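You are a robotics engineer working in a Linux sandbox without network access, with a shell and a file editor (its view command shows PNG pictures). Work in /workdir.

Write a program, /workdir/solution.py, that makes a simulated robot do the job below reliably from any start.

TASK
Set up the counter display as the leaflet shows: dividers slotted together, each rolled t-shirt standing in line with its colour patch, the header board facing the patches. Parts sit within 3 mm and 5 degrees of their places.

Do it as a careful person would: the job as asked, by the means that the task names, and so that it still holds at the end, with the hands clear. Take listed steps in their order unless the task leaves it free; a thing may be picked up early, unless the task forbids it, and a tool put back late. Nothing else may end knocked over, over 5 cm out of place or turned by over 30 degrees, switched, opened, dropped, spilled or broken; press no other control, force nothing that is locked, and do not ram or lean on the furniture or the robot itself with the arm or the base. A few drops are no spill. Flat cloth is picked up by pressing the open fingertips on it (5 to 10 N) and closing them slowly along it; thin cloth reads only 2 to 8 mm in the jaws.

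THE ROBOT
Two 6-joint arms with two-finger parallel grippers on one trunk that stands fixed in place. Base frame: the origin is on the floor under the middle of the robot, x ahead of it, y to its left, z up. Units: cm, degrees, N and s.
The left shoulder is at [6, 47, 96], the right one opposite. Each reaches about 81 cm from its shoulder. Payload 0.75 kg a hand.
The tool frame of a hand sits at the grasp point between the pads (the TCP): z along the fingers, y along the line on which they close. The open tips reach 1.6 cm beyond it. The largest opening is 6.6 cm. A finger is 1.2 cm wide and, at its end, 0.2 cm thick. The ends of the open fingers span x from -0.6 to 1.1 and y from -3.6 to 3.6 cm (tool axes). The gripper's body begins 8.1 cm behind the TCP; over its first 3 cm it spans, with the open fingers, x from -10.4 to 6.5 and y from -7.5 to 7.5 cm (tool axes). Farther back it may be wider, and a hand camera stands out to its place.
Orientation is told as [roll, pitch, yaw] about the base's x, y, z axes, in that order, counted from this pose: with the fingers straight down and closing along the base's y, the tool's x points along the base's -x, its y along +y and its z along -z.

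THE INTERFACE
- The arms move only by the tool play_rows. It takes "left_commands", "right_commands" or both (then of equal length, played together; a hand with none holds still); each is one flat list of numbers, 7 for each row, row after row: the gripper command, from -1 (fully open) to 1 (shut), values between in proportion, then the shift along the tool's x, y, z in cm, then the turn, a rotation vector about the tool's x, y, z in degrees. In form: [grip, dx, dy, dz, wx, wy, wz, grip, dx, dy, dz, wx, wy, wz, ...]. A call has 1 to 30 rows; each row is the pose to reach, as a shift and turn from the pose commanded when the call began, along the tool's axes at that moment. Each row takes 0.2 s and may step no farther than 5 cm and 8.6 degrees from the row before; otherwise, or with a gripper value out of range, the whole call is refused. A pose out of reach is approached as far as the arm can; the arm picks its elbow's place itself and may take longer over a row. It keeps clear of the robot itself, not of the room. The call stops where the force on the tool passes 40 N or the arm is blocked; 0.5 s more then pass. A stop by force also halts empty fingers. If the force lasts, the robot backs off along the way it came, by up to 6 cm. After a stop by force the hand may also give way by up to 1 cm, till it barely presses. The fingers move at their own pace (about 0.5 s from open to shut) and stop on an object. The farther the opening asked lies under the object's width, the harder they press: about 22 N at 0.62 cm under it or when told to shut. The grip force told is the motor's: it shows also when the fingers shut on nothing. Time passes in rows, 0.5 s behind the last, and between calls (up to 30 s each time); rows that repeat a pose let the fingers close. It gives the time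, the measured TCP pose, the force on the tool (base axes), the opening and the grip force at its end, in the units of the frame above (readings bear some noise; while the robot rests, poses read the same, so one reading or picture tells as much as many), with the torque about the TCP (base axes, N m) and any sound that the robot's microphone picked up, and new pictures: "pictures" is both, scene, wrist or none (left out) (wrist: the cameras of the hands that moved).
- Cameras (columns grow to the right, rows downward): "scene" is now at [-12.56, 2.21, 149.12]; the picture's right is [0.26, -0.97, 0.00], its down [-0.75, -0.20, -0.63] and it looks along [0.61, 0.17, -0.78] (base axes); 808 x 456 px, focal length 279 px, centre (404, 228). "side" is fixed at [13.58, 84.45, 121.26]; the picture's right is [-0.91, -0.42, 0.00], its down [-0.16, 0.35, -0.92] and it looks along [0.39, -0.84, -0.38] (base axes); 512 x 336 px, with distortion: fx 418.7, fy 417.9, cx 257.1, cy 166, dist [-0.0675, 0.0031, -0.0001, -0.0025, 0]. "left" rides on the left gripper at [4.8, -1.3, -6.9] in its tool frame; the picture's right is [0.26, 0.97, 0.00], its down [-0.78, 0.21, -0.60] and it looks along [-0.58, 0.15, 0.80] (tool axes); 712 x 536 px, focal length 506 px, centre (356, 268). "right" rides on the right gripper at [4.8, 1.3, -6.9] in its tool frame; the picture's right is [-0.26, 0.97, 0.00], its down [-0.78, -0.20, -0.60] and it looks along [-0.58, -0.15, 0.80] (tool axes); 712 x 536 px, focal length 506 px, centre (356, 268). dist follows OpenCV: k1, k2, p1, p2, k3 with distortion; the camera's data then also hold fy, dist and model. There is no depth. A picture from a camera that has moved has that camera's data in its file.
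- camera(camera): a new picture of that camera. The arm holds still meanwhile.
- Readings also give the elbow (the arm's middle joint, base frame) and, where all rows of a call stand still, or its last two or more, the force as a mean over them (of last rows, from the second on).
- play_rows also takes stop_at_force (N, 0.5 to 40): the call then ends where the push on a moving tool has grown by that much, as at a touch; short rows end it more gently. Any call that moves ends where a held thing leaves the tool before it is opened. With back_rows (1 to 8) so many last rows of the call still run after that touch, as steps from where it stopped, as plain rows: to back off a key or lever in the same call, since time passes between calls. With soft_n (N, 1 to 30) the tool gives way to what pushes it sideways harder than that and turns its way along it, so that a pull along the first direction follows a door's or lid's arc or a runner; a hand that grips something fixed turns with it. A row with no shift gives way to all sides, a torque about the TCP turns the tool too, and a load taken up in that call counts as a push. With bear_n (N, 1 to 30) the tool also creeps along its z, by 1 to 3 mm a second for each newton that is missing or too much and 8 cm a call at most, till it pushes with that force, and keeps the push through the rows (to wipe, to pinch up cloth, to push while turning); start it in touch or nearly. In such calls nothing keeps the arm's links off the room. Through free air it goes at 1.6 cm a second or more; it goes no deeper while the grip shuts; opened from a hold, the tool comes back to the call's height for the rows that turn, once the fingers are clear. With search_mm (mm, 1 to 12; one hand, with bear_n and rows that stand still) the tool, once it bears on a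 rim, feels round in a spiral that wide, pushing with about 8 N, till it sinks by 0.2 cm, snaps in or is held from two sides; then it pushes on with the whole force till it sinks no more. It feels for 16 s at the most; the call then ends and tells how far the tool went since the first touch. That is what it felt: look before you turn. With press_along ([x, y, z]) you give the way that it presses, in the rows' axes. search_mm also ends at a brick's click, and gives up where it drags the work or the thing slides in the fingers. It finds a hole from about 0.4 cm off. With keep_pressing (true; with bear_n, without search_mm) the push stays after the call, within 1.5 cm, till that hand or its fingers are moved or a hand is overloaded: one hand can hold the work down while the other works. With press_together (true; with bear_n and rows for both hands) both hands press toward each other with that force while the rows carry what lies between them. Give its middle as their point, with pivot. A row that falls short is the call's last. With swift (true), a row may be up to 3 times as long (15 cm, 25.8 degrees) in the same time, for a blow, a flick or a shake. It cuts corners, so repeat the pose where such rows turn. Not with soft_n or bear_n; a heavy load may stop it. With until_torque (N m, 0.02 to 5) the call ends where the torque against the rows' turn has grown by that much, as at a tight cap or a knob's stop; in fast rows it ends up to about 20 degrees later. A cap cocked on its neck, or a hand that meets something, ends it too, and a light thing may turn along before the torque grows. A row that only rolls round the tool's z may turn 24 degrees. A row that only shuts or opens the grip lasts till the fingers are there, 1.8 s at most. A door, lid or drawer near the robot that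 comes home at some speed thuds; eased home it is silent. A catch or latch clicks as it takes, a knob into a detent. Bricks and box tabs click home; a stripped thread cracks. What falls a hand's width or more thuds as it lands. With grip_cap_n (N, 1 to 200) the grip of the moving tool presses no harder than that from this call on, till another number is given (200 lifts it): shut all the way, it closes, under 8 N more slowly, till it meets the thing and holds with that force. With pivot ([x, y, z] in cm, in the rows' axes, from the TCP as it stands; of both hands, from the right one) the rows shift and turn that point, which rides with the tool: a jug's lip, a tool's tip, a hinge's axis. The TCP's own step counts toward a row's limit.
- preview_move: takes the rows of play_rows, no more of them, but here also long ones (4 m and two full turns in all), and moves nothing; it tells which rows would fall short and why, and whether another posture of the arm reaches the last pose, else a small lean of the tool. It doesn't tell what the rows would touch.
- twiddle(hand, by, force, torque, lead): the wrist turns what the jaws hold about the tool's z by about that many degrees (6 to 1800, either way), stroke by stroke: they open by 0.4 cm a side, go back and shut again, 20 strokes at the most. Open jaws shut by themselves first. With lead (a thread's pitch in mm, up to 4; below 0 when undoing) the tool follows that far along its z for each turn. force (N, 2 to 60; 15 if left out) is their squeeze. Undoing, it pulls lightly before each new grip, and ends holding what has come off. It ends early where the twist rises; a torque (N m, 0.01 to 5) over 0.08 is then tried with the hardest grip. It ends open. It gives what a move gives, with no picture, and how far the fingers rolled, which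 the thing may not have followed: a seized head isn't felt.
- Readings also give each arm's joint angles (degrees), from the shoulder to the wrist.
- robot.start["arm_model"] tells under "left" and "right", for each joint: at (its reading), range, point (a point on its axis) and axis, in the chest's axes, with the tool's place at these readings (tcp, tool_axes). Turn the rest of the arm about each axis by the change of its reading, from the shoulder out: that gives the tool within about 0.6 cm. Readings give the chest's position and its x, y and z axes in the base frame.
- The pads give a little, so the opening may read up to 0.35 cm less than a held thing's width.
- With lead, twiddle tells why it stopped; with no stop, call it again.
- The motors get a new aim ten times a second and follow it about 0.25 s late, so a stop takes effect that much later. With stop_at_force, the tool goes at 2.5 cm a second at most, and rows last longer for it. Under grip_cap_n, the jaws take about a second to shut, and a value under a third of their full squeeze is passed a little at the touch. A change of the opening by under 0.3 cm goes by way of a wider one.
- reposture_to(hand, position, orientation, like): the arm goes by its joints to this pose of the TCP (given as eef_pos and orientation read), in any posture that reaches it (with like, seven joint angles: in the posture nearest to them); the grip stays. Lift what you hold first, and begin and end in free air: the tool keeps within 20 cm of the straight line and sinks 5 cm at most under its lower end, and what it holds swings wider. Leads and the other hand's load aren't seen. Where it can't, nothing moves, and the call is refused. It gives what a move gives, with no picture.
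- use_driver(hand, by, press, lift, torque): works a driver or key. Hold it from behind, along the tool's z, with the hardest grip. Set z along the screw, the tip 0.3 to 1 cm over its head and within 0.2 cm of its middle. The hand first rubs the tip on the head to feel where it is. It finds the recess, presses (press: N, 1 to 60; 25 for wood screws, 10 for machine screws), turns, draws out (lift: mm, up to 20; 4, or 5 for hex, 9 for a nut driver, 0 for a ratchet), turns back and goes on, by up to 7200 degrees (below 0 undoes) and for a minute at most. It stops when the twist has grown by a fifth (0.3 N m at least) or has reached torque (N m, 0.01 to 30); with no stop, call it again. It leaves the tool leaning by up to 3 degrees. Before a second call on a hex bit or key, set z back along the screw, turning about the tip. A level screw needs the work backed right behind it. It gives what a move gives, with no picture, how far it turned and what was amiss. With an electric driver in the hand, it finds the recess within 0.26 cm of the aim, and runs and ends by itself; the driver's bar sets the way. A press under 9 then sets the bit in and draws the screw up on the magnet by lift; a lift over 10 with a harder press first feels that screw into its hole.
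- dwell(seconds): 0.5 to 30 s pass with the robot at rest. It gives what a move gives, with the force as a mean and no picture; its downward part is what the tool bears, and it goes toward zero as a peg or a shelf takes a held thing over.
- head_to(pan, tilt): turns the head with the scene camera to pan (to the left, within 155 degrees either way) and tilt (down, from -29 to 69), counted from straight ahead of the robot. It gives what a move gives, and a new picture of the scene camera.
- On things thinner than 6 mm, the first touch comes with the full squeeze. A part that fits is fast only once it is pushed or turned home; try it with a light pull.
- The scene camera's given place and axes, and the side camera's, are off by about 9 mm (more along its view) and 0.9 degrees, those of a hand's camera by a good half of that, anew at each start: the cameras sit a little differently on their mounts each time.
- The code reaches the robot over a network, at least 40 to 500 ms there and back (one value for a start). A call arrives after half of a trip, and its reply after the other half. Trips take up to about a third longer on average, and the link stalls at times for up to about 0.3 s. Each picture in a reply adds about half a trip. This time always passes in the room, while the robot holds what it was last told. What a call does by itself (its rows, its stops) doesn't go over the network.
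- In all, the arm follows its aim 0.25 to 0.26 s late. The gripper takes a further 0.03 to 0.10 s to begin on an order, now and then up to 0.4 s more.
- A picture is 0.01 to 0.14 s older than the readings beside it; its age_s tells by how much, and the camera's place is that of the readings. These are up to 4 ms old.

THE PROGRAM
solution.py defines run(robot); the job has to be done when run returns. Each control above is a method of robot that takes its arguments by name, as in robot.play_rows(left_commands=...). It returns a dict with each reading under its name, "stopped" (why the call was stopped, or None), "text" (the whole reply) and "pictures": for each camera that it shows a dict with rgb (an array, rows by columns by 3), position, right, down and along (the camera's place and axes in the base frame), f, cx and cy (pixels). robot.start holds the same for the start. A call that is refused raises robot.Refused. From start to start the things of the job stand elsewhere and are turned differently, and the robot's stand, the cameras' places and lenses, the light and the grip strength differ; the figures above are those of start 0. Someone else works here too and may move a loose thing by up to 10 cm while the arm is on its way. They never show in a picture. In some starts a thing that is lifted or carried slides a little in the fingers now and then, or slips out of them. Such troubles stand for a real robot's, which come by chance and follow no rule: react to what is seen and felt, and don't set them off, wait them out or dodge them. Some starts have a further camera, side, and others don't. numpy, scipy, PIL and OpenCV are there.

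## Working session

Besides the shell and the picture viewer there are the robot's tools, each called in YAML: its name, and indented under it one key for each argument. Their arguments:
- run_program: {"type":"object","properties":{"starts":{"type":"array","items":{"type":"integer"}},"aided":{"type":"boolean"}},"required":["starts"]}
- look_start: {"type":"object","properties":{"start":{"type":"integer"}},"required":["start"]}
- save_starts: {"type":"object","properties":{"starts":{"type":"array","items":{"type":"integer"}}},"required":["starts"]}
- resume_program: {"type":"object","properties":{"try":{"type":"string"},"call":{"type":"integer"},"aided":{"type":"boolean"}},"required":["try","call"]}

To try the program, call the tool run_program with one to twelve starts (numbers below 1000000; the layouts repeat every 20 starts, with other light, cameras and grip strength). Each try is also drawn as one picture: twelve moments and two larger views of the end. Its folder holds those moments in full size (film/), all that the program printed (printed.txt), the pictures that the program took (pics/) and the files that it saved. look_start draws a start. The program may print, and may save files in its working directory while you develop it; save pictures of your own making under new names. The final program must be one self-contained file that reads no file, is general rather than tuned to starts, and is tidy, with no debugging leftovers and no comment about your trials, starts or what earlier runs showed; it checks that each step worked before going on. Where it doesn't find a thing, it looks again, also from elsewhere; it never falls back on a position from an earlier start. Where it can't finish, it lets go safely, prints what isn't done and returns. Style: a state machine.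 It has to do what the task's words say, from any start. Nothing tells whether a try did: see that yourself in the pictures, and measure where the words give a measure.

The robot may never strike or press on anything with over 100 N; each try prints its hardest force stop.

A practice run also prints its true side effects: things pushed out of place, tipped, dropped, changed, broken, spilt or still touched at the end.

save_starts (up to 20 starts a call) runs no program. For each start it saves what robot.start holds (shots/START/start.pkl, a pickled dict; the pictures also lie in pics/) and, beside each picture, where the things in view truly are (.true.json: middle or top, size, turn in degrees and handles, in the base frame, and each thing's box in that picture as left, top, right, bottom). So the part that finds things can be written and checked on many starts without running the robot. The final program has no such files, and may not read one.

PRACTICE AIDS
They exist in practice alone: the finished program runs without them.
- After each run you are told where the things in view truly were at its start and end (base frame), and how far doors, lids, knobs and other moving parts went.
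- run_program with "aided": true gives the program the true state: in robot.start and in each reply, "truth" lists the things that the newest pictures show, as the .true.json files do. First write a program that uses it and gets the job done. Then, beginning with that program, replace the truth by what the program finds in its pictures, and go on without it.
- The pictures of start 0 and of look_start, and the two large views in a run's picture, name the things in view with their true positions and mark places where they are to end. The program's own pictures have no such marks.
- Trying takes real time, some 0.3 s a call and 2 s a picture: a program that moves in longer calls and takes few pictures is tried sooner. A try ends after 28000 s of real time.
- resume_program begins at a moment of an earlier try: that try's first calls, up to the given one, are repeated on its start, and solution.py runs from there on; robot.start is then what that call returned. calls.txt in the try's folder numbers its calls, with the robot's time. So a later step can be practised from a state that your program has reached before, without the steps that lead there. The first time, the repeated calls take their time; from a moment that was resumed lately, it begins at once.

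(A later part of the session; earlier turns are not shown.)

View /workdir/tmp/sheet_scene0.png

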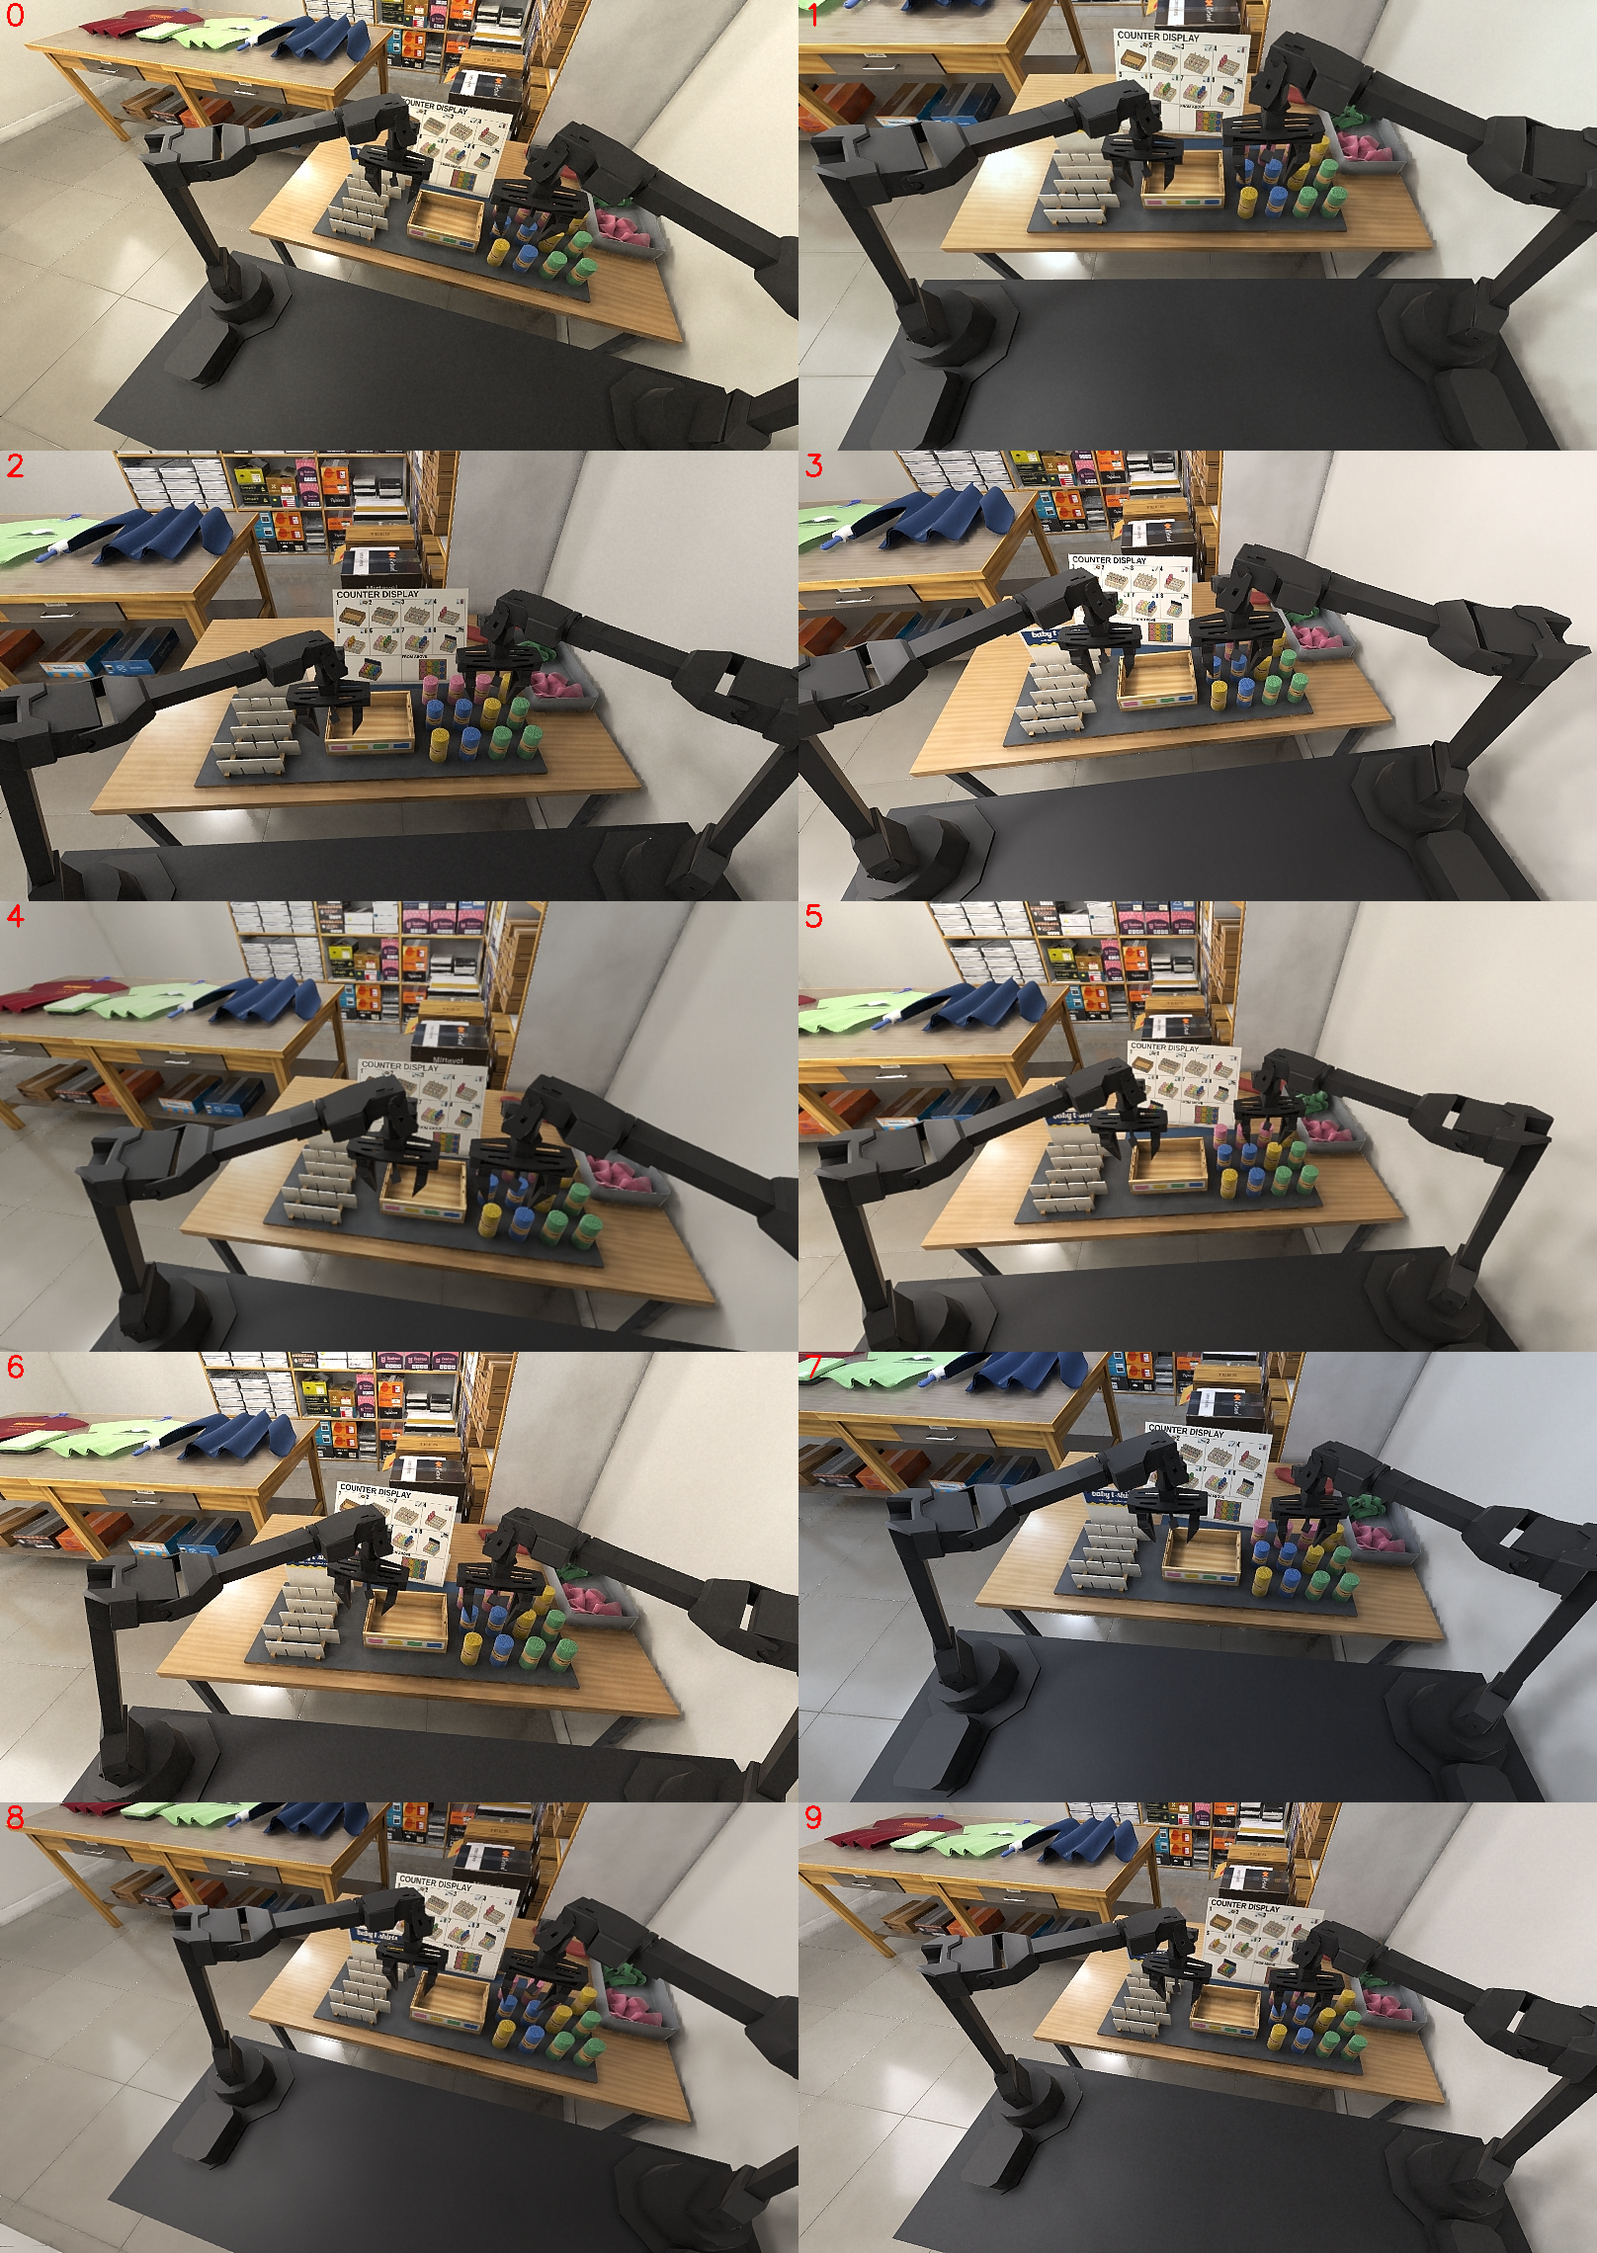

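```bash
cd /workdir; grep -v -e --- tmp/all.txt | sort | uniq -c; md5sum shots/*/pics/000_scene.true.json | head -5; cat shots/2/pics/000_right.true.json; echo; cat shots/2/pics/000_left.true.json
```

```text
     20     header board [64.5, 33.0, 83.4] [21.6, 0.3, 16.5] -90.0 0 [75.2, 91.7] 
     20     long divider [43.7, 33.0, 78.0] [21.6, 0.3, 5.6] -90.0 0 [75.2, 80.8] 
     20     long divider [59.3, 33.0, 78.0] [21.6, 0.3, 5.6] -90.0 0 [75.2, 80.8] 
     20     rolled blue t-shirt [41.5, -21.3, 79.7] [4.4, 4.4, 9.0] -140.0 0 [75.2, 84.2] 
     20     rolled green t-shirt [41.5, -29.1, 79.7] [4.4, 4.4, 9.0] -65.0 0 [75.2, 84.2] 
     20     rolled green t-shirt [41.5, -36.9, 79.7] [4.4, 4.4, 9.0] -90.0 0 [75.2, 84.2] 
     20     rolled green t-shirt [51.5, -36.9, 79.7] [4.4, 4.4, 9.0] -40.0 0 [75.2, 84.2] 
     20     rolled pink t-shirt [61.5, -13.5, 79.7] [4.4, 4.4, 9.0] -90.0 0 [75.2, 84.2] 
     20     rolled pink t-shirt [61.5, -21.3, 79.7] [4.4, 4.4, 9.0] -65.0 0 [75.2, 84.2] 
     20     rolled pink t-shirt [61.5, -29.1, 79.7] [4.4, 4.4, 9.0] -115.0 0 [75.2, 84.2] 
     20     rolled yellow t-shirt [41.5, -13.5, 79.7] [4.4, 4.4, 9.0] -140.0 0 [75.2, 84.2] 
     20     rolled yellow t-shirt [51.5, -29.1, 79.7] [4.4, 4.4, 9.0] -115.0 0 [75.2, 84.2] 
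     20     rolled yellow t-shirt [61.5, -36.9, 79.7] [4.4, 4.4, 9.0] -40.0 0 [75.2, 84.2] 
     20     short divider [38.5, 33.0, 78.0] [15.5, 0.3, 5.6] -90.0 0 [75.2, 80.8] 
     20     short divider [48.9, 33.0, 78.0] [15.5, 0.3, 5.6] -90.0 0 [75.2, 80.8] 
     20     short divider [54.1, 33.0, 78.0] [15.5, 0.3, 5.6] -90.0 0 [75.2, 80.8] 
403cd642705a10cd508b9c6a4c0623f4  shots/0/pics/000_scene.true.json
6c845cebfd6e92e194a814605aa87785  shots/1/pics/000_scene.true.json
fcd609f9c45a099d0f51f0d4b42a28af  shots/10/pics/000_scene.true.json
91b4d8a2e7aedd37f98dc61d2ab93c9f  shots/11/pics/000_scene.true.json
e9739bdd99c873076a2278fd2849ab5a  shots/12/pics/000_scene.true.json
{"time_s": 0.0, "things": [{"name": "long divider", "centre": [43.7, 33.0, 78.0], "size": [21.6, 0.3, 5.6], "yaw": -90.0, "tilt": 0, "foot_top_z": [75.2, 80.8]}, {"name": "long divider", "centre": [59.3, 33.0, 78.0], "size": [21.6, 0.3, 5.6], "yaw": -90.0, "tilt": 0, "foot_top_z": [75.2, 80.8]}, {"name": "short divider", "centre": [38.5, 33.0, 78.0], "size": [15.5, 0.3, 5.6], "yaw": -90.0, "tilt": 0, "foot_top_z": [75.2, 80.8]}, {"name": "short divider", "centre": [48.9, 33.0, 78.0], "size": [15.5, 0.3, 5.6], "yaw": -90.0, "tilt": 0, "foot_top_z": [75.2, 80.8]}, {"name": "short divider", "centre": [54.1, 33.0, 78.0], "size": [15.5, 0.3, 5.6], "yaw": -90.0, "tilt": 0, "foot_top_z": [75.2, 80.8]}, {"name": "header board", "centre": [64.5, 33.0, 83.4], "size": [21.6, 0.3, 16.5], "yaw": -90.0, "tilt": 0, "foot_top_z": [75.2, 91.7]}, {"name": "rolled pink t-shirt", "centre": [61.5, -29.1, 79.7], "size": [4.4, 4.4, 9.0], "yaw": -115.0, "tilt": 0, "foot_top_z": [75.2, 84.2], "box": [328, 297, 384, 409]}, {"name": "rolled pink t-shirt", "centre": [61.5, -13.5, 79.7], "size": [4.4, 4.4, 9.0], "yaw": -90.0, "tilt":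 0, "foot_top_z": [75.2, 84.2], "box": [506, 260, 595, 372]}, {"name": "rolled pink t-shirt", "centre": [61.5, -21.3, 79.7], "size": [4.4, 4.4, 9.0], "yaw": -65.0, "tilt": 0, "foot_top_z": [75.2, 84.2], "box": [417, 281, 485, 391]}, {"name": "rolled yellow t-shirt", "centre": [61.5, -36.9, 79.7], "size": [4.4, 4.4, 9.0], "yaw": -40.0, "tilt": 0, "foot_top_z": [75.2, 84.2], "box": [236, 315, 301, 425]}, {"name": "rolled yellow t-shirt", "centre": [41.5, -13.5, 79.7], "size": [4.4, 4.4, 9.0], "yaw": -140.0, "tilt": 0, "foot_top_z": [75.2, 84.2], "box": [467, 0, 586, 123]}, {"name": "rolled yellow t-shirt", "centre": [51.5, -29.1, 79.7], "size": [4.4, 4.4, 9.0], "yaw": -115.0, "tilt": 0, "foot_top_z": [75.2, 84.2], "box": [279, 203, 348, 321]}, {"name": "rolled green t-shirt", "centre": [41.5, -36.9, 79.7], "size": [4.4, 4.4, 9.0], "yaw": -90.0, "tilt": 0, "foot_top_z": [75.2, 84.2], "box": [87, 110, 202, 229]}, {"name": "rolled green t-shirt", "centre": [41.5, -29.1, 79.7], "size": [4.4, 4.4, 9.0], "yaw": -65.0, "tilt": 0, "foot_top_z": [75.2, 84.2], "box": [209, 76, 304, 199]}, {"name": "rolled green t-shirt", "centre": [51.5, -36.9, 79.7], "size": [4.4, 4.4, 9.0], "yaw": -40.0, "tilt": 0, "foot_top_z": [75.2, 84.2], "box": [179, 227, 258, 344]}, {"name": "rolled blue t-shirt", "centre": [41.5, -21.3, 79.7], "size": [4.4, 4.4, 9.0], "yaw": -140.0, "tilt": 0, "foot_top_z": [75.2, 84.2], "box": [345, 39, 429, 163]}]}
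{"time_s": 0.0, "things": [{"name": "long divider", "centre": [43.7, 33.0, 78.0], "size": [21.6, 0.3, 5.6], "yaw": -90.0, "tilt": 0, "foot_top_z": [75.2, 80.8], "box": [495, 232, 712, 290]}, {"name": "long divider", "centre": [59.3, 33.0, 78.0], "size": [21.6, 0.3, 5.6], "yaw": -90.0, "tilt": 0, "foot_top_z": [75.2, 80.8], "box": [417, 388, 581, 474]}, {"name": "short divider", "centre": [38.5, 33.0, 78.0], "size": [15.5, 0.3, 5.6], "yaw": -90.0, "tilt": 0, "foot_top_z": [75.2, 80.8], "box": [577, 172, 712, 246]}, {"name": "short divider", "centre": [48.9, 33.0, 78.0], "size": [15.5, 0.3, 5.6], "yaw": -90.0, "tilt": 0, "foot_top_z": [75.2, 80.8], "box": [504, 301, 674, 389]}, {"name": "short divider", "centre": [54.1, 33.0, 78.0], "size": [15.5, 0.3, 5.6], "yaw": -90.0, "tilt": 0, "foot_top_z": [75.2, 80.8], "box": [475, 351, 569, 424]}, {"name": "header board", "centre": [64.5, 33.0, 83.4], "size": [21.6, 0.3, 16.5], "yaw": -90.0, "tilt": 0, "foot_top_z": [75.2, 91.7], "box": [397, 426, 596, 536]}, {"name": "rolled pink t-shirt", "centre": [61.5, -29.1, 79.7], "size": [4.4, 4.4, 9.0], "yaw": -115.0, "tilt": 0, "foot_top_z": [75.2, 84.2]}, {"name": "rolled pink t-shirt", "centre": [61.5, -13.5, 79.7], "size": [4.4, 4.4, 9.0], "yaw": -90.0, "tilt": 0, "foot_top_z": [75.2, 84.2]}, {"name": "rolled pink t-shirt", "centre": [61.5, -21.3, 79.7], "size": [4.4, 4.4, 9.0], "yaw": -65.0, "tilt": 0, "foot_top_z": [75.2, 84.2]}, {"name": "rolled yellow t-shirt", "centre": [61.5, -36.9, 79.7], "size": [4.4, 4.4, 9.0], "yaw": -40.0, "tilt": 0, "foot_top_z": [75.2, 84.2]}, {"name": "rolled yellow t-shirt", "centre": [41.5, -13.5, 79.7], "size": [4.4, 4.4, 9.0], "yaw": -140.0, "tilt": 0, "foot_top_z": [75.2, 84.2]}, {"name": "rolled yellow t-shirt", "centre": [51.5, -29.1, 79.7], "size":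 [4.4, 4.4, 9.0], "yaw": -115.0, "tilt": 0, "foot_top_z": [75.2, 84.2]}, {"name": "rolled green t-shirt", "centre": [41.5, -36.9, 79.7], "size": [4.4, 4.4, 9.0], "yaw": -90.0, "tilt": 0, "foot_top_z": [75.2, 84.2]}, {"name": "rolled green t-shirt", "centre": [41.5, -29.1, 79.7], "size": [4.4, 4.4, 9.0], "yaw": -65.0, "tilt": 0, "foot_top_z": [75.2, 84.2]}, {"name": "rolled green t-shirt", "centre": [51.5, -36.9, 79.7], "size": [4.4, 4.4, 9.0], "yaw": -40.0, "tilt": 0, "foot_top_z": [75.2, 84.2]}, {"name": "rolled blue t-shirt", "centre": [41.5, -21.3, 79.7], "size": [4.4, 4.4, 9.0], "yaw": -140.0, "tilt": 0, "foot_top_z": [75.2, 84.2]}]}
```

look_start:
  start: 2

```text
time_s: 0.0
left_eef_pos: [33.74, 10.43, 97.53]
left_orientation: [1.1, 0.8, -0.2]
left_contact_force: [-0.2, -0.7, 0.3]
left_torque: [-0.04, 0.02, 0.03]
left_width: 6.6
left_grip_force: 0.0
left_joint angles: [52.8, 21.8, 0.0, 76.2, 0.0, 83.5, 52.5]
left_elbow: [16.12, 33.7, 121.69]
right_eef_pos: [36.02, -21.09, 103.15]
right_orientation: [-0.7, 0.9, 0.1]
right_contact_force: [-0.1, -0.6, -0.2]
right_torque: [-0.02, 0.03, 0.02]
right_width: 6.6
right_grip_force: 0.1
right_joint angles: [40.8, 8.1, 0.0, 85.2, 0.0, 87.9, 40.6]
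right_elbow: [13.68, -40.4, 124.89]
chest position: [-0.02, -0.01, 96.0]
chest axes: [[1.0, -0.0002, 0.0], [0.0002, 1.0, 0.0], [0.0, 0.0, 1.0]]
head pan, tilt: [-2.4, 41.3]
pictures: runs/002_start2/pics/000_scene.png, runs/002_start2/pics/000_right.png, runs/002_start2/pics/000_left.png, runs/002_start2/pics/000_side.png
```

View /workdir/runs/002_start2/pics/000_left.png

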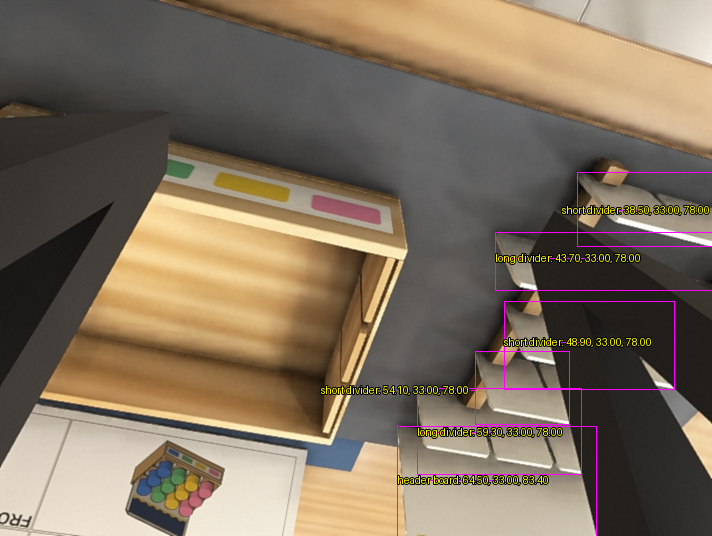

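```bash
cd /workdir; cat > tmp/sheet2.py <<'E'
import pickle,cv2,numpy as np,json
ims=[]
for s in range(20):
    d=pickle.load(open(f'shots/{s}/start.pkl','rb'))
    im=d['pictures']['left']['rgb'][:, :, ::-1].copy()
    im=cv2.rotate(im,cv2.ROTATE_180)
    im=cv2.resize(im,None,fx=.55,fy=.55,interpolation=cv2.INTER_AREA)
    cv2.putText(im,str(s),(5,25),0,1,(0,0,255),2)
    ims.append(im)
rows=[np.hstack(ims[i:i+4]) for i in range(0,20,4)]
cv2.imwrite(f'tmp/sheet_left.png',np.vstack(rows))
E
python3 tmp/sheet2.py
```

```text
(no output)
```

View /workdir/tmp/sheet_left.png

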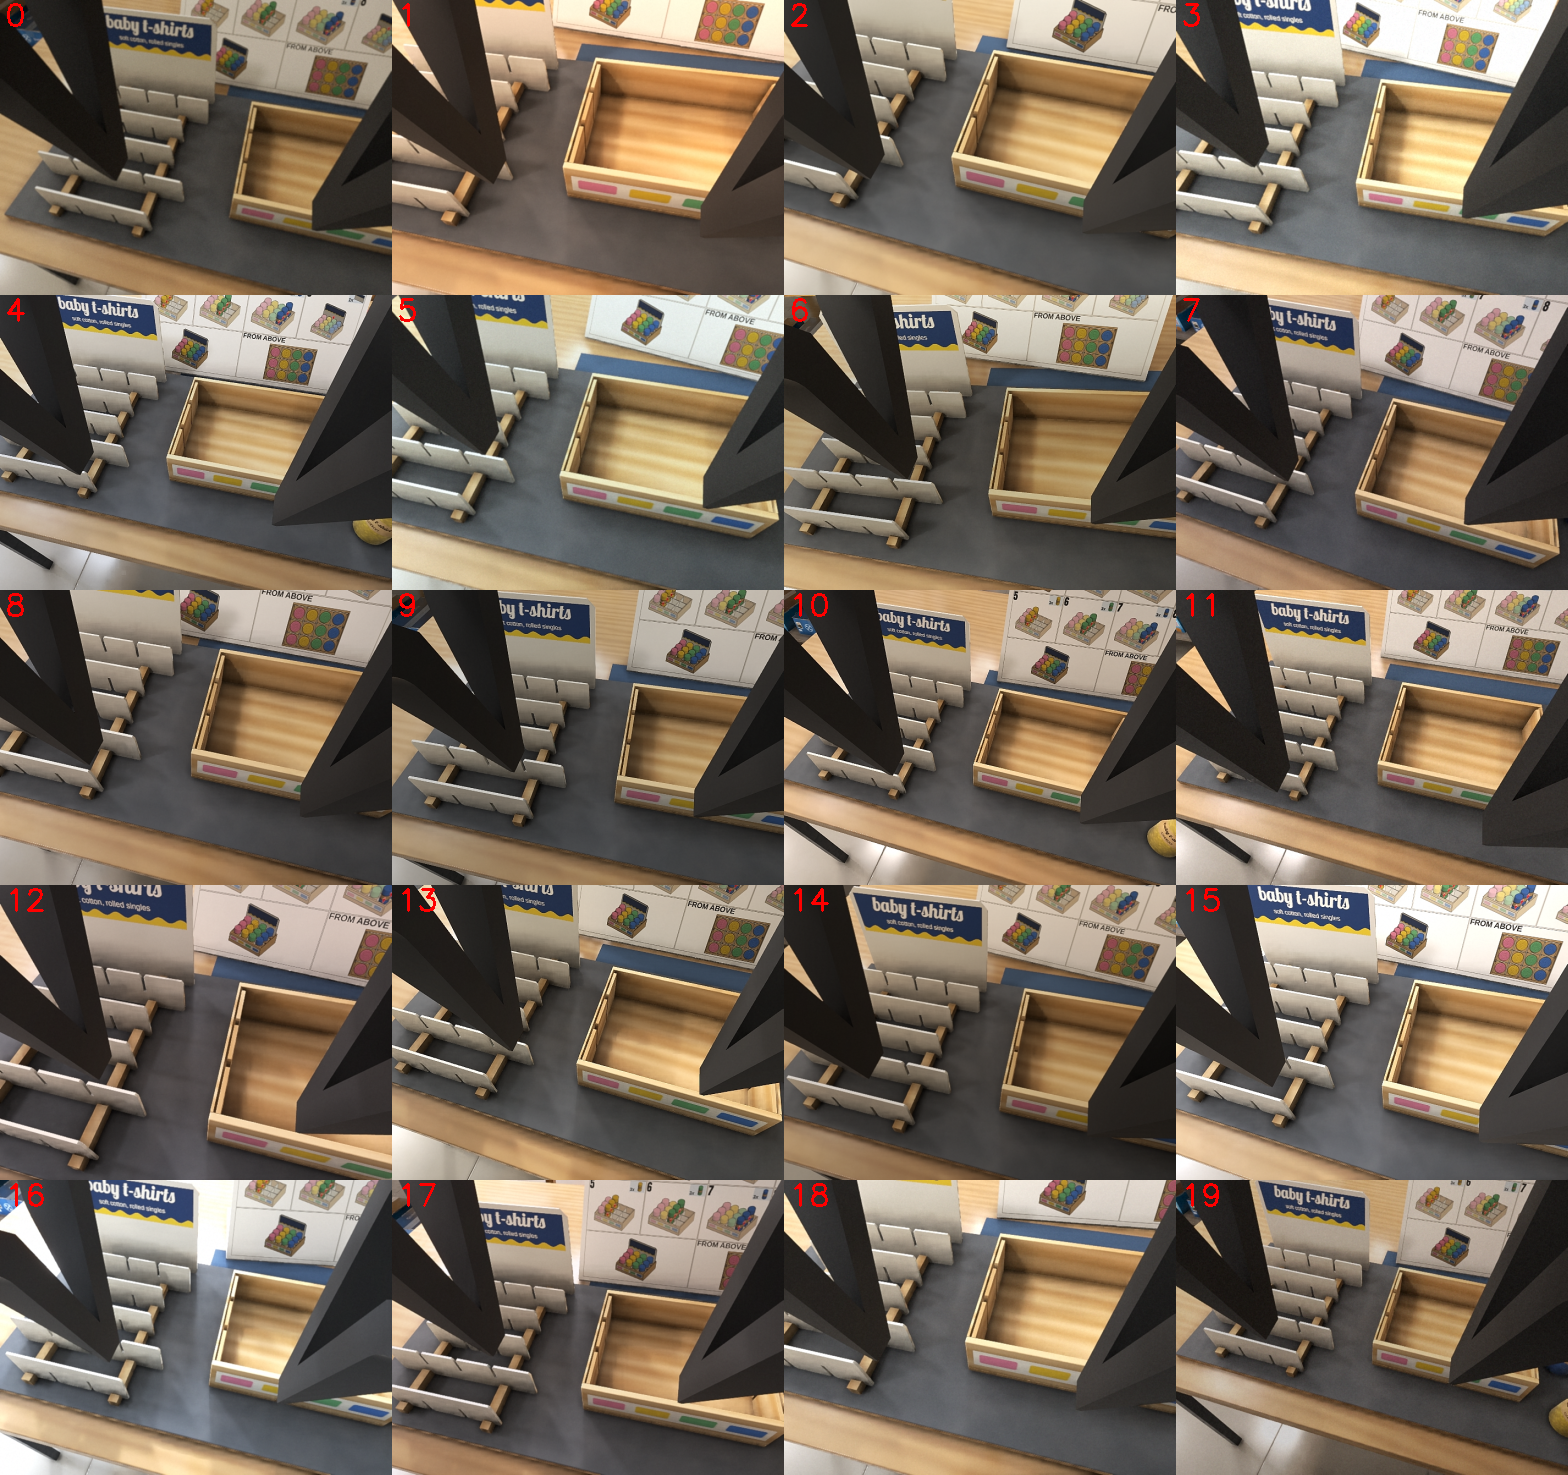

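```bash
cd /workdir; cat > tmp/lib0.py <<'E'
import numpy as np, cv2, pickle, time, os
from scipy.spatial.transform import Rotation as Rot
R0=np.diag([-1.,1,-1])
def rpy(r,p,y): return Rot.from_euler('xyz',[r,p,y],degrees=True).as_matrix()@R0
class H:
    def __init__(s,robot):
        s.r=robot; s.last=robot.start; s.grip={'left':-1,'right':-1}; s.log=[]
    def pose(s,h): return np.array(s.last[h+'_eef_pos'],float), rpy(*s.last[h+'_orientation'])
    def play(s,h,rows,**k):
        s.last=s.r.play_rows(**{h+'_commands':[float(v) for r in rows for v in r]},**k)
        s.log.append(('play',h,rows,k,{a:b for a,b in s.last.items() if a!='pictures'}))
        return s.last
    def move(s,h,p,R,step=3.,**k):
        p0,Rc=s.pose(h)
        d=Rc.T@(np.array(p,float)-p0); w=Rot.from_matrix(Rc.T@R).as_rotvec(degrees=True)
        n=int(max(1,np.ceil(np.linalg.norm(d)/step),np.ceil(np.linalg.norm(w)/7)))
        rows=[[s.grip[h],*(d*i/n),*(w*i/n)] for i in range(1,n+1)]
        r=s.play(h,rows,**k)
        print(h,'->',np.round(p,2),'got',r[h+'_eef_pos'],r[h+'_orientation'],'F',r[h+'_contact_force'],r['stopped'],r[h+'_joint angles'])
        return r
    def shot(s,cam,name):
        r=s.r.camera(camera=cam)
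        s.log.append(('shot',cam,name,r))
        return r
    def save(s):
        pickle.dump(s.log,open('log.pkl','wb'))
E
cat tmp/lib0.py > solution.py; cat >> solution.py <<'E'
def run(robot):
    h=H(robot)
    print(os.getcwd(), [a for a in dir(robot) if not a.startswith('_')])
    print(robot.start.get('truth'))
    h.move('right',[35,-30,108],rpy(0,0,0))
    h.move('left',[45,0,105],rpy(0,-20,0)); r=h.shot('left','leaflet1'); print(r['text'])
    h.move('left',[53,0,102],rpy(0,-30,0)); h.shot('left','leaflet2')
    h.move('left',[48,0,102],rpy(0,25,0)); h.shot('left','tray1')
    h.move('left',[46,0,92],rpy(0,10,0)); h.shot('left','tray2')
    h.move('left',[48,10,102],rpy(0,0,0))
    h.move('left',[48,8,95],rpy(0,0,-90)); h.shot('left','tray3')
    h.move('left',[48,0,90],rpy(0,0,-90)); h.shot('left','tray4')
    h.move('left',[48,20,105],rpy(0,0,-90))
    h.move('left',[45,33,105],rpy(0,0,0)); h.shot('left','rack1')
    h.move('left',[28,33,90],rpy(0,-20,0)); h.shot('left','rack2')
    h.move('left',[45,33,105],rpy(0,0,0))
    h.move('left',[45,42,100],rpy(0,0,-90)); h.shot('left','rack3')
    h.grip['left']=1
    h.move('left',[45,42,100],rpy(0,0,-90)); h.shot('left','rack3')
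    h.move('right',[45,-25,100],rpy(0,10,0)); h.shot('right','shirts')
    h.move('right',[48,-3,100],rpy(0,0,90)); h.shot('right','tray5')
    h.move('right',[48,3,90],rpy(0,0,90)); h.shot('right','tray6')
    h.move('right',[40,-25,105],rpy(0,0,0))
    h.shot('scene','s')
    h.save()
E
```

```text
(no output)
```

run_program:
  starts: [2]
  aided: true

```text
start 2: the program ran to its end; ended at 46 s after 32 calls; force stops 0; side effects: none; picture: runs/003_start2/film.png
truly, at the start (base frame, cm): long divider middle [43.7, 33.0, 78.0], turned -90.0 degrees; long divider middle [59.3, 33.0, 78.0], turned -90.0 degrees; short divider middle [38.5, 33.0, 78.0], turned -90.0 degrees; short divider middle [48.9, 33.0, 78.0], turned -90.0 degrees; short divider middle [54.1, 33.0, 78.0], turned -90.0 degrees; header board middle [64.5, 33.0, 83.4], turned -90.0 degrees; rolled pink t-shirt middle [61.5, -29.1, 79.7], turned -115.0 degrees; rolled pink t-shirt middle [61.5, -13.5, 79.7], turned -90.0 degrees; rolled pink t-shirt middle [61.5, -21.3, 79.7], turned -65.0 degrees; rolled yellow t-shirt middle [61.5, -36.9, 79.7], turned -40.0 degrees; rolled yellow t-shirt middle [41.5, -13.5, 79.7], turned -140.0 degrees; rolled yellow t-shirt middle [51.5, -29.1, 79.7], turned -115.0 degrees; rolled green t-shirt middle [41.5, -36.9, 79.7], turned -90.0 degrees; rolled green t-shirt middle [41.5, -29.1, 79.7], turned -65.0 degrees; rolled green t-shirt middle [51.5, -36.9, 79.7], turned -40.0 degrees; rolled blue t-shirt middle [41.5, -21.3, 79.7], turned -140.0 degrees
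truly, at the end (base frame, cm): long divider middle [43.7, 33.0, 78.0], turned -90.0 degrees; long divider middle [59.3, 33.0, 78.0], turned -90.0 degrees; short divider middle [38.5, 33.0, 78.0], turned -90.0 degrees; short divider middle [48.9, 33.0, 78.0], turned -90.0 degrees; short divider middle [54.1, 33.0, 78.0], turned -90.0 degrees; header board middle [64.5, 33.0, 83.4], turned -90.0 degrees; rolled pink t-shirt middle [61.5, -29.1, 79.7], turned -115.0 degrees; rolled pink t-shirt middle [61.5, -13.5, 79.7], turned -90.0 degrees; rolled pink t-shirt middle [61.5, -21.3, 79.7], turned -65.0 degrees; rolled yellow t-shirt middle [61.5, -36.9, 79.7], turned -40.0 degrees; rolled yellow t-shirt middle [41.5, -13.5, 79.7], turned -140.0 degrees; rolled yellow t-shirt middle [51.5, -29.1, 79.7], turned -115.0 degrees; rolled green t-shirt middle [41.5, -36.9, 79.7], turned -90.0 degrees; rolled green t-shirt middle [41.5, -29.1, 79.7], turned -65.0 degrees; rolled green t-shirt middle [51.5, -36.9, 79.7], turned -40.0 degrees; rolled blue t-shirt middle [41.5, -21.3, 79.7], turned -140.0 degrees
'centre': [41.5, -21.3, 79.7], 'size': [4.4, 4.4, 9.0], 'yaw': -140.0, 'tilt': 0, 'foot_top_z': [75.2, 84.2]}]
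right -> [ 35 -30 108] got [35.23, -29.8, 107.66] [0.1, 0.0, -0.2] F [3.0, 1.1, 1.8] None [30.4, -3.8, 0.0, 91.3, 0.1, 92.5, 30.6]
left -> [ 45   0 105] got [42.39, 2.62, 103.69] [-0.4, -14.9, 0.6] F [-0.9, 1.6, -0.1] None [54.8, 51.1, 0.0, 13.6, -12.5, 106.0, 50.9]
taken
left -> [ 53   0 102] got [42.53, 2.71, 103.48] [0.3, -15.1, 0.5] F [-0.9, 0.4, 0.1] None [54.8, 51.9, 0.0, 12.7, -13.1, 106.6, 50.5]
left -> [ 48   0 102] got [42.46, 2.67, 103.4] [0.2, -14.9, 0.4] F [-0.9, 1.5, 0.3] None [54.8, 51.9, 0.0, 12.7, -12.8, 106.6, 50.5]
left -> [46  0 92] got [42.44, 2.52, 103.41] [-0.1, -14.8, 0.2] F [0.2, 0.2, 1.1] None [54.8, 52.4, 0.0, 11.8, -12.5, 106.8, 50.4]
left -> [ 48  10 102] got [44.74, 5.44, 101.33] [0.7, -8.3, 0.1] F [0.8, -1.6, 0.0] None [49.4, 52.9, 0.0, 14.1, -7.1, 108.1, 47.0]
left -> [48  8 95] got [47.61, 7.73, 95.83] [0.4, -0.7, -90.2] F [1.7, -1.4, 0.2] None [43.3, 54.1, 0.0, 22.3, 0.2, 102.9, -46.9]
left -> [48  0 90] got [47.93, 7.46, 94.98] [0.2, -0.6, -90.3] F [1.5, -1.8, 0.8] None [43.2, 56.9, 0.0, 18.5, 0.2, 104.1, -47.0]
left -> [ 48  20 105] got [48.07, 19.4, 104.46] [-0.3, -0.1, -89.9] F [4.2, -3.1, 0.4] None [33.2, 32.3, 0.0, 45.7, 0.2, 102.3, -56.8]
left -> [ 45  33 105] got [44.88, 33.31, 105.28] [-0.3, 0.1, -0.9] F [2.6, -1.8, 1.1] None [19.3, 10.3, 0.0, 78.2, 0.3, 91.6, 18.4]
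left -> [28 33 90] got [28.14, 33.08, 90.54] [-0.1, -20.6, 1.1] F [1.5, -0.7, 0.0] None [42.9, -18.8, 0.0, 143.5, -21.2, 42.1, 58.1]
left -> [ 45  33 105] got [44.72, 32.73, 104.52] [-0.2, 0.1, -0.2] F [-2.5, 1.2, -1.7] None [20.1, 10.4, 0.0, 79.5, 0.2, 90.1, 19.8]
left -> [ 45  42 100] got [45.25, 41.84, 99.9] [-0.7, -0.1, -89.7] F [2.1, -1.0, 1.3] None [7.4, 8.3, 0.0, 91.2, 0.1, 81.2, -82.3]
left -> [ 45  42 100] got [44.97, 41.96, 100.04] [0.0, 0.0, -90.4] F [2.6, -1.0, 0.8] None [7.4, 7.3, 0.0, 92.3, 0.0, 80.5, -83.0]
right -> [ 45 -25 100] got [44.66, -24.76, 100.4] [0.0, 10.1, 0.5] F [-2.9, -0.9, -0.9] None [27.8, 24.1, 0.0, 67.5, 4.7, 97.4, 27.5]
right -> [ 48  -3 100] got [47.01, -11.79, 100.15] [1.9, 3.9, 55.1] F [-1.7, -1.4, 0.3] None [40.3, 53.1, 0.0, 15.8, 0.9, 115.4, -14.4]
right -> [48  3 90] got [46.99, -11.15, 99.5] [1.6, 3.7, 57.0] F [-0.7, -1.4, 0.5] None [41.0, 54.8, 0.0, 13.6, 0.6, 115.6, -15.8]
right -> [ 40 -25 105] got [39.96, -24.53, 104.34] [0.1, 0.4, 1.0] F [3.9, 1.3, 1.2] None [33.3, 9.6, 0.0, 81.0, 0.3, 89.8, 32.2]
```

```bash
cd /workdir; ls -R runs/003_start2; head -c 1500 runs/003_start2/printed.txt; cat runs/003_start2/calls.txt | cut -c1-200 | head -8
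```

```text
runs/003_start2:
calls.txt
film
film.png
log.pkl
pics
printed.txt
solution.py

runs/003_start2/film:
00_0s.png
01_5s.png
02_11s.png
03_16s.png
04_22s.png
05_29s.png
06_29s.png
07_35s.png
08_41s.png
09_46s.png
10_46s.png
11_46s.png

runs/003_start2/pics:
000_left.json
000_left.png
000_right.json
000_right.png
000_scene.json
000_scene.png
000_side.json
000_side.png
003_left.json
003_left.png
006_left.json
006_left.png
008_left.json
008_left.png
010_left.json
010_left.png
014_left.json
014_left.png
017_left.json
017_left.png
021_left.json
021_left.png
023_left.json
023_left.png
027_left.json
027_left.png
030_left.json
030_left.png
032_right.json
032_right.png
035_right.json
035_right.png
037_right.json
037_right.png
040_scene.json
040_scene.png
/workdir/runs/003_start2 ['Refused', 'start']
[{'name': 'long divider', 'centre': [43.7, 33.0, 78.0], 'size': [21.6, 0.3, 5.6], 'yaw': -90.0, 'tilt': 0, 'foot_top_z': [75.2, 80.8]}, {'name': 'long divider', 'centre': [59.3, 33.0, 78.0], 'size': [21.6, 0.3, 5.6], 'yaw': -90.0, 'tilt': 0, 'foot_top_z': [75.2, 80.8]}, {'name': 'short divider', 'centre': [38.5, 33.0, 78.0], 'size': [15.5, 0.3, 5.6], 'yaw': -90.0, 'tilt': 0, 'foot_top_z': [75.2, 80.8]}, {'name': 'short divider', 'centre': [48.9, 33.0, 78.0], 'size': [15.5, 0.3, 5.6], 'yaw': -90.0, 'tilt': 0, 'foot_top_z': [75.2, 80.8]}, {'name': 'short divider', 'centre': [54.1, 33.0, 78.0], 'size': [15.5, 0.3, 5.6], 'yaw': -90.0, 'tilt': 0, 'foot_top_z': [75.2, 80.8]}, {'name': 'header board', 'centre': [64.5, 33.0, 83.4], 'size': [21.6, 0.3, 16.5], 'yaw': -90.0, 'tilt': 0, 'foot_top_z': [75.2, 91.7]}, {'name': 'rolled pink t-shirt', 'centre': [61.5, -29.1, 79.7], 'size': [4.4, 4.4, 9.0], 'yaw': -115.0, 'tilt': 0, 'foot_top_z': [75.2, 84.2]}, {'name': 'rolled pink t-shirt',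 'centre': [61.5, -13.5, 79.7], 'size': [4.4, 4.4, 9.0], 'yaw': -90.0, 'tilt': 0, 'foot_top_z': [75.2, 84.2]}, {'name': 'rolled pink t-shirt', 'centre': [61.5, -21.3, 79.7], 'size': [4.4, 4.4, 9.0], 'yaw': -65.0, 'tilt': 0, 'foot_top_z': [75.2, 84.2]}, {'name': 'rolled yellow t-shirt', 'centre': [61.5, -36.9, 79.7], 'size': [4.4, 4.4, 9.0], 'yaw': -40.0, 'tilt': 0, 'foot_top_z': [75.2, 84.2]}, {'name': 'rolled yellow t-shirt', 'centre': [41.5, -13.5, 79.7], 'si1 1.6 s play_rows
2 3.6 s play_rows
3 4.0 s camera
4 5.3 s play_rows
5 5.7 s camera
6 6.9 s play_rows
7 7.3 s camera
8 8.7 s play_rows
```

View /workdir/runs/003_start2/film.png

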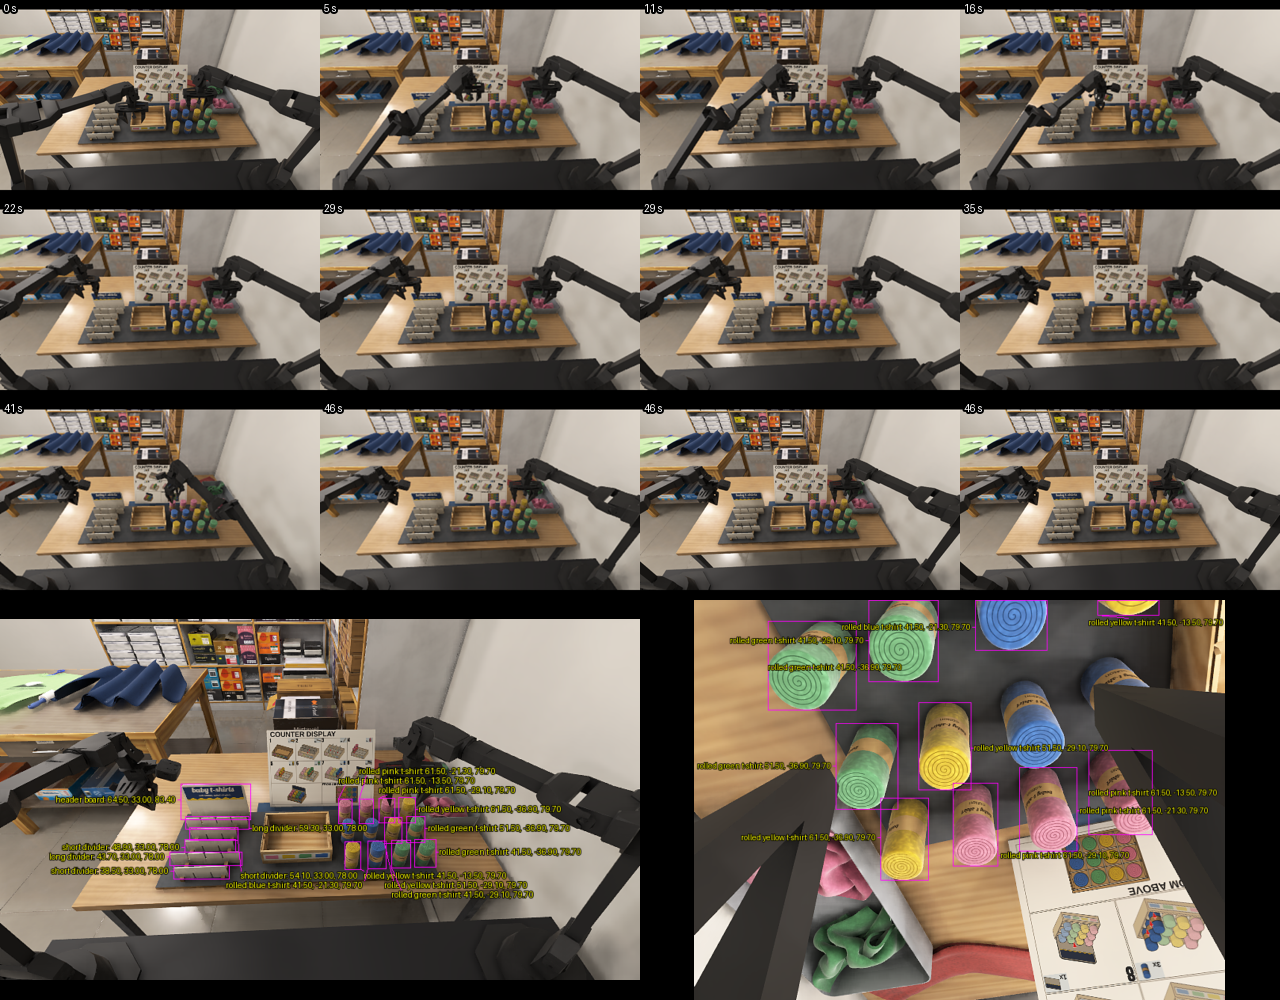

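```bash
cd /workdir; cat > tmp/mont.py <<'E'
import sys,cv2,numpy as np,os
# mont.py out cols scale rot files...
out=sys.argv[1]; cols=int(sys.argv[2]); sc=float(sys.argv[3]); rot=int(sys.argv[4])
ims=[]
for f in sys.argv[5:]:
    im=cv2.imread(f)
    if rot: im=cv2.rotate(im,cv2.ROTATE_180)
    im=cv2.resize(im,None,fx=sc,fy=sc,interpolation=cv2.INTER_AREA if sc<1 else cv2.INTER_CUBIC)
    cv2.putText(im,os.path.basename(f)[:-4],(5,16),0,.55,(0,0,255),2)
    ims.append(im)
H=max(i.shape[0] for i in ims);W=max(i.shape[1] for i in ims)
ims=[cv2.copyMakeBorder(i,0,H-i.shape[0],0,W-i.shape[1],0) for i in ims]
while len(ims)%cols: ims.append(np.zeros_like(ims[0]))
cv2.imwrite(out,np.vstack([np.hstack(ims[i:i+cols]) for i in range(0,len(ims),cols)]))
E
P=runs/003_start2/pics; python3 tmp/mont.py tmp/m.png 2 1 1 $P/003_left.png $P/014_left.png $P/021_left.png $P/023_left.png $P/027_left.png $P/030_left.png
```

```text
(no output)
```

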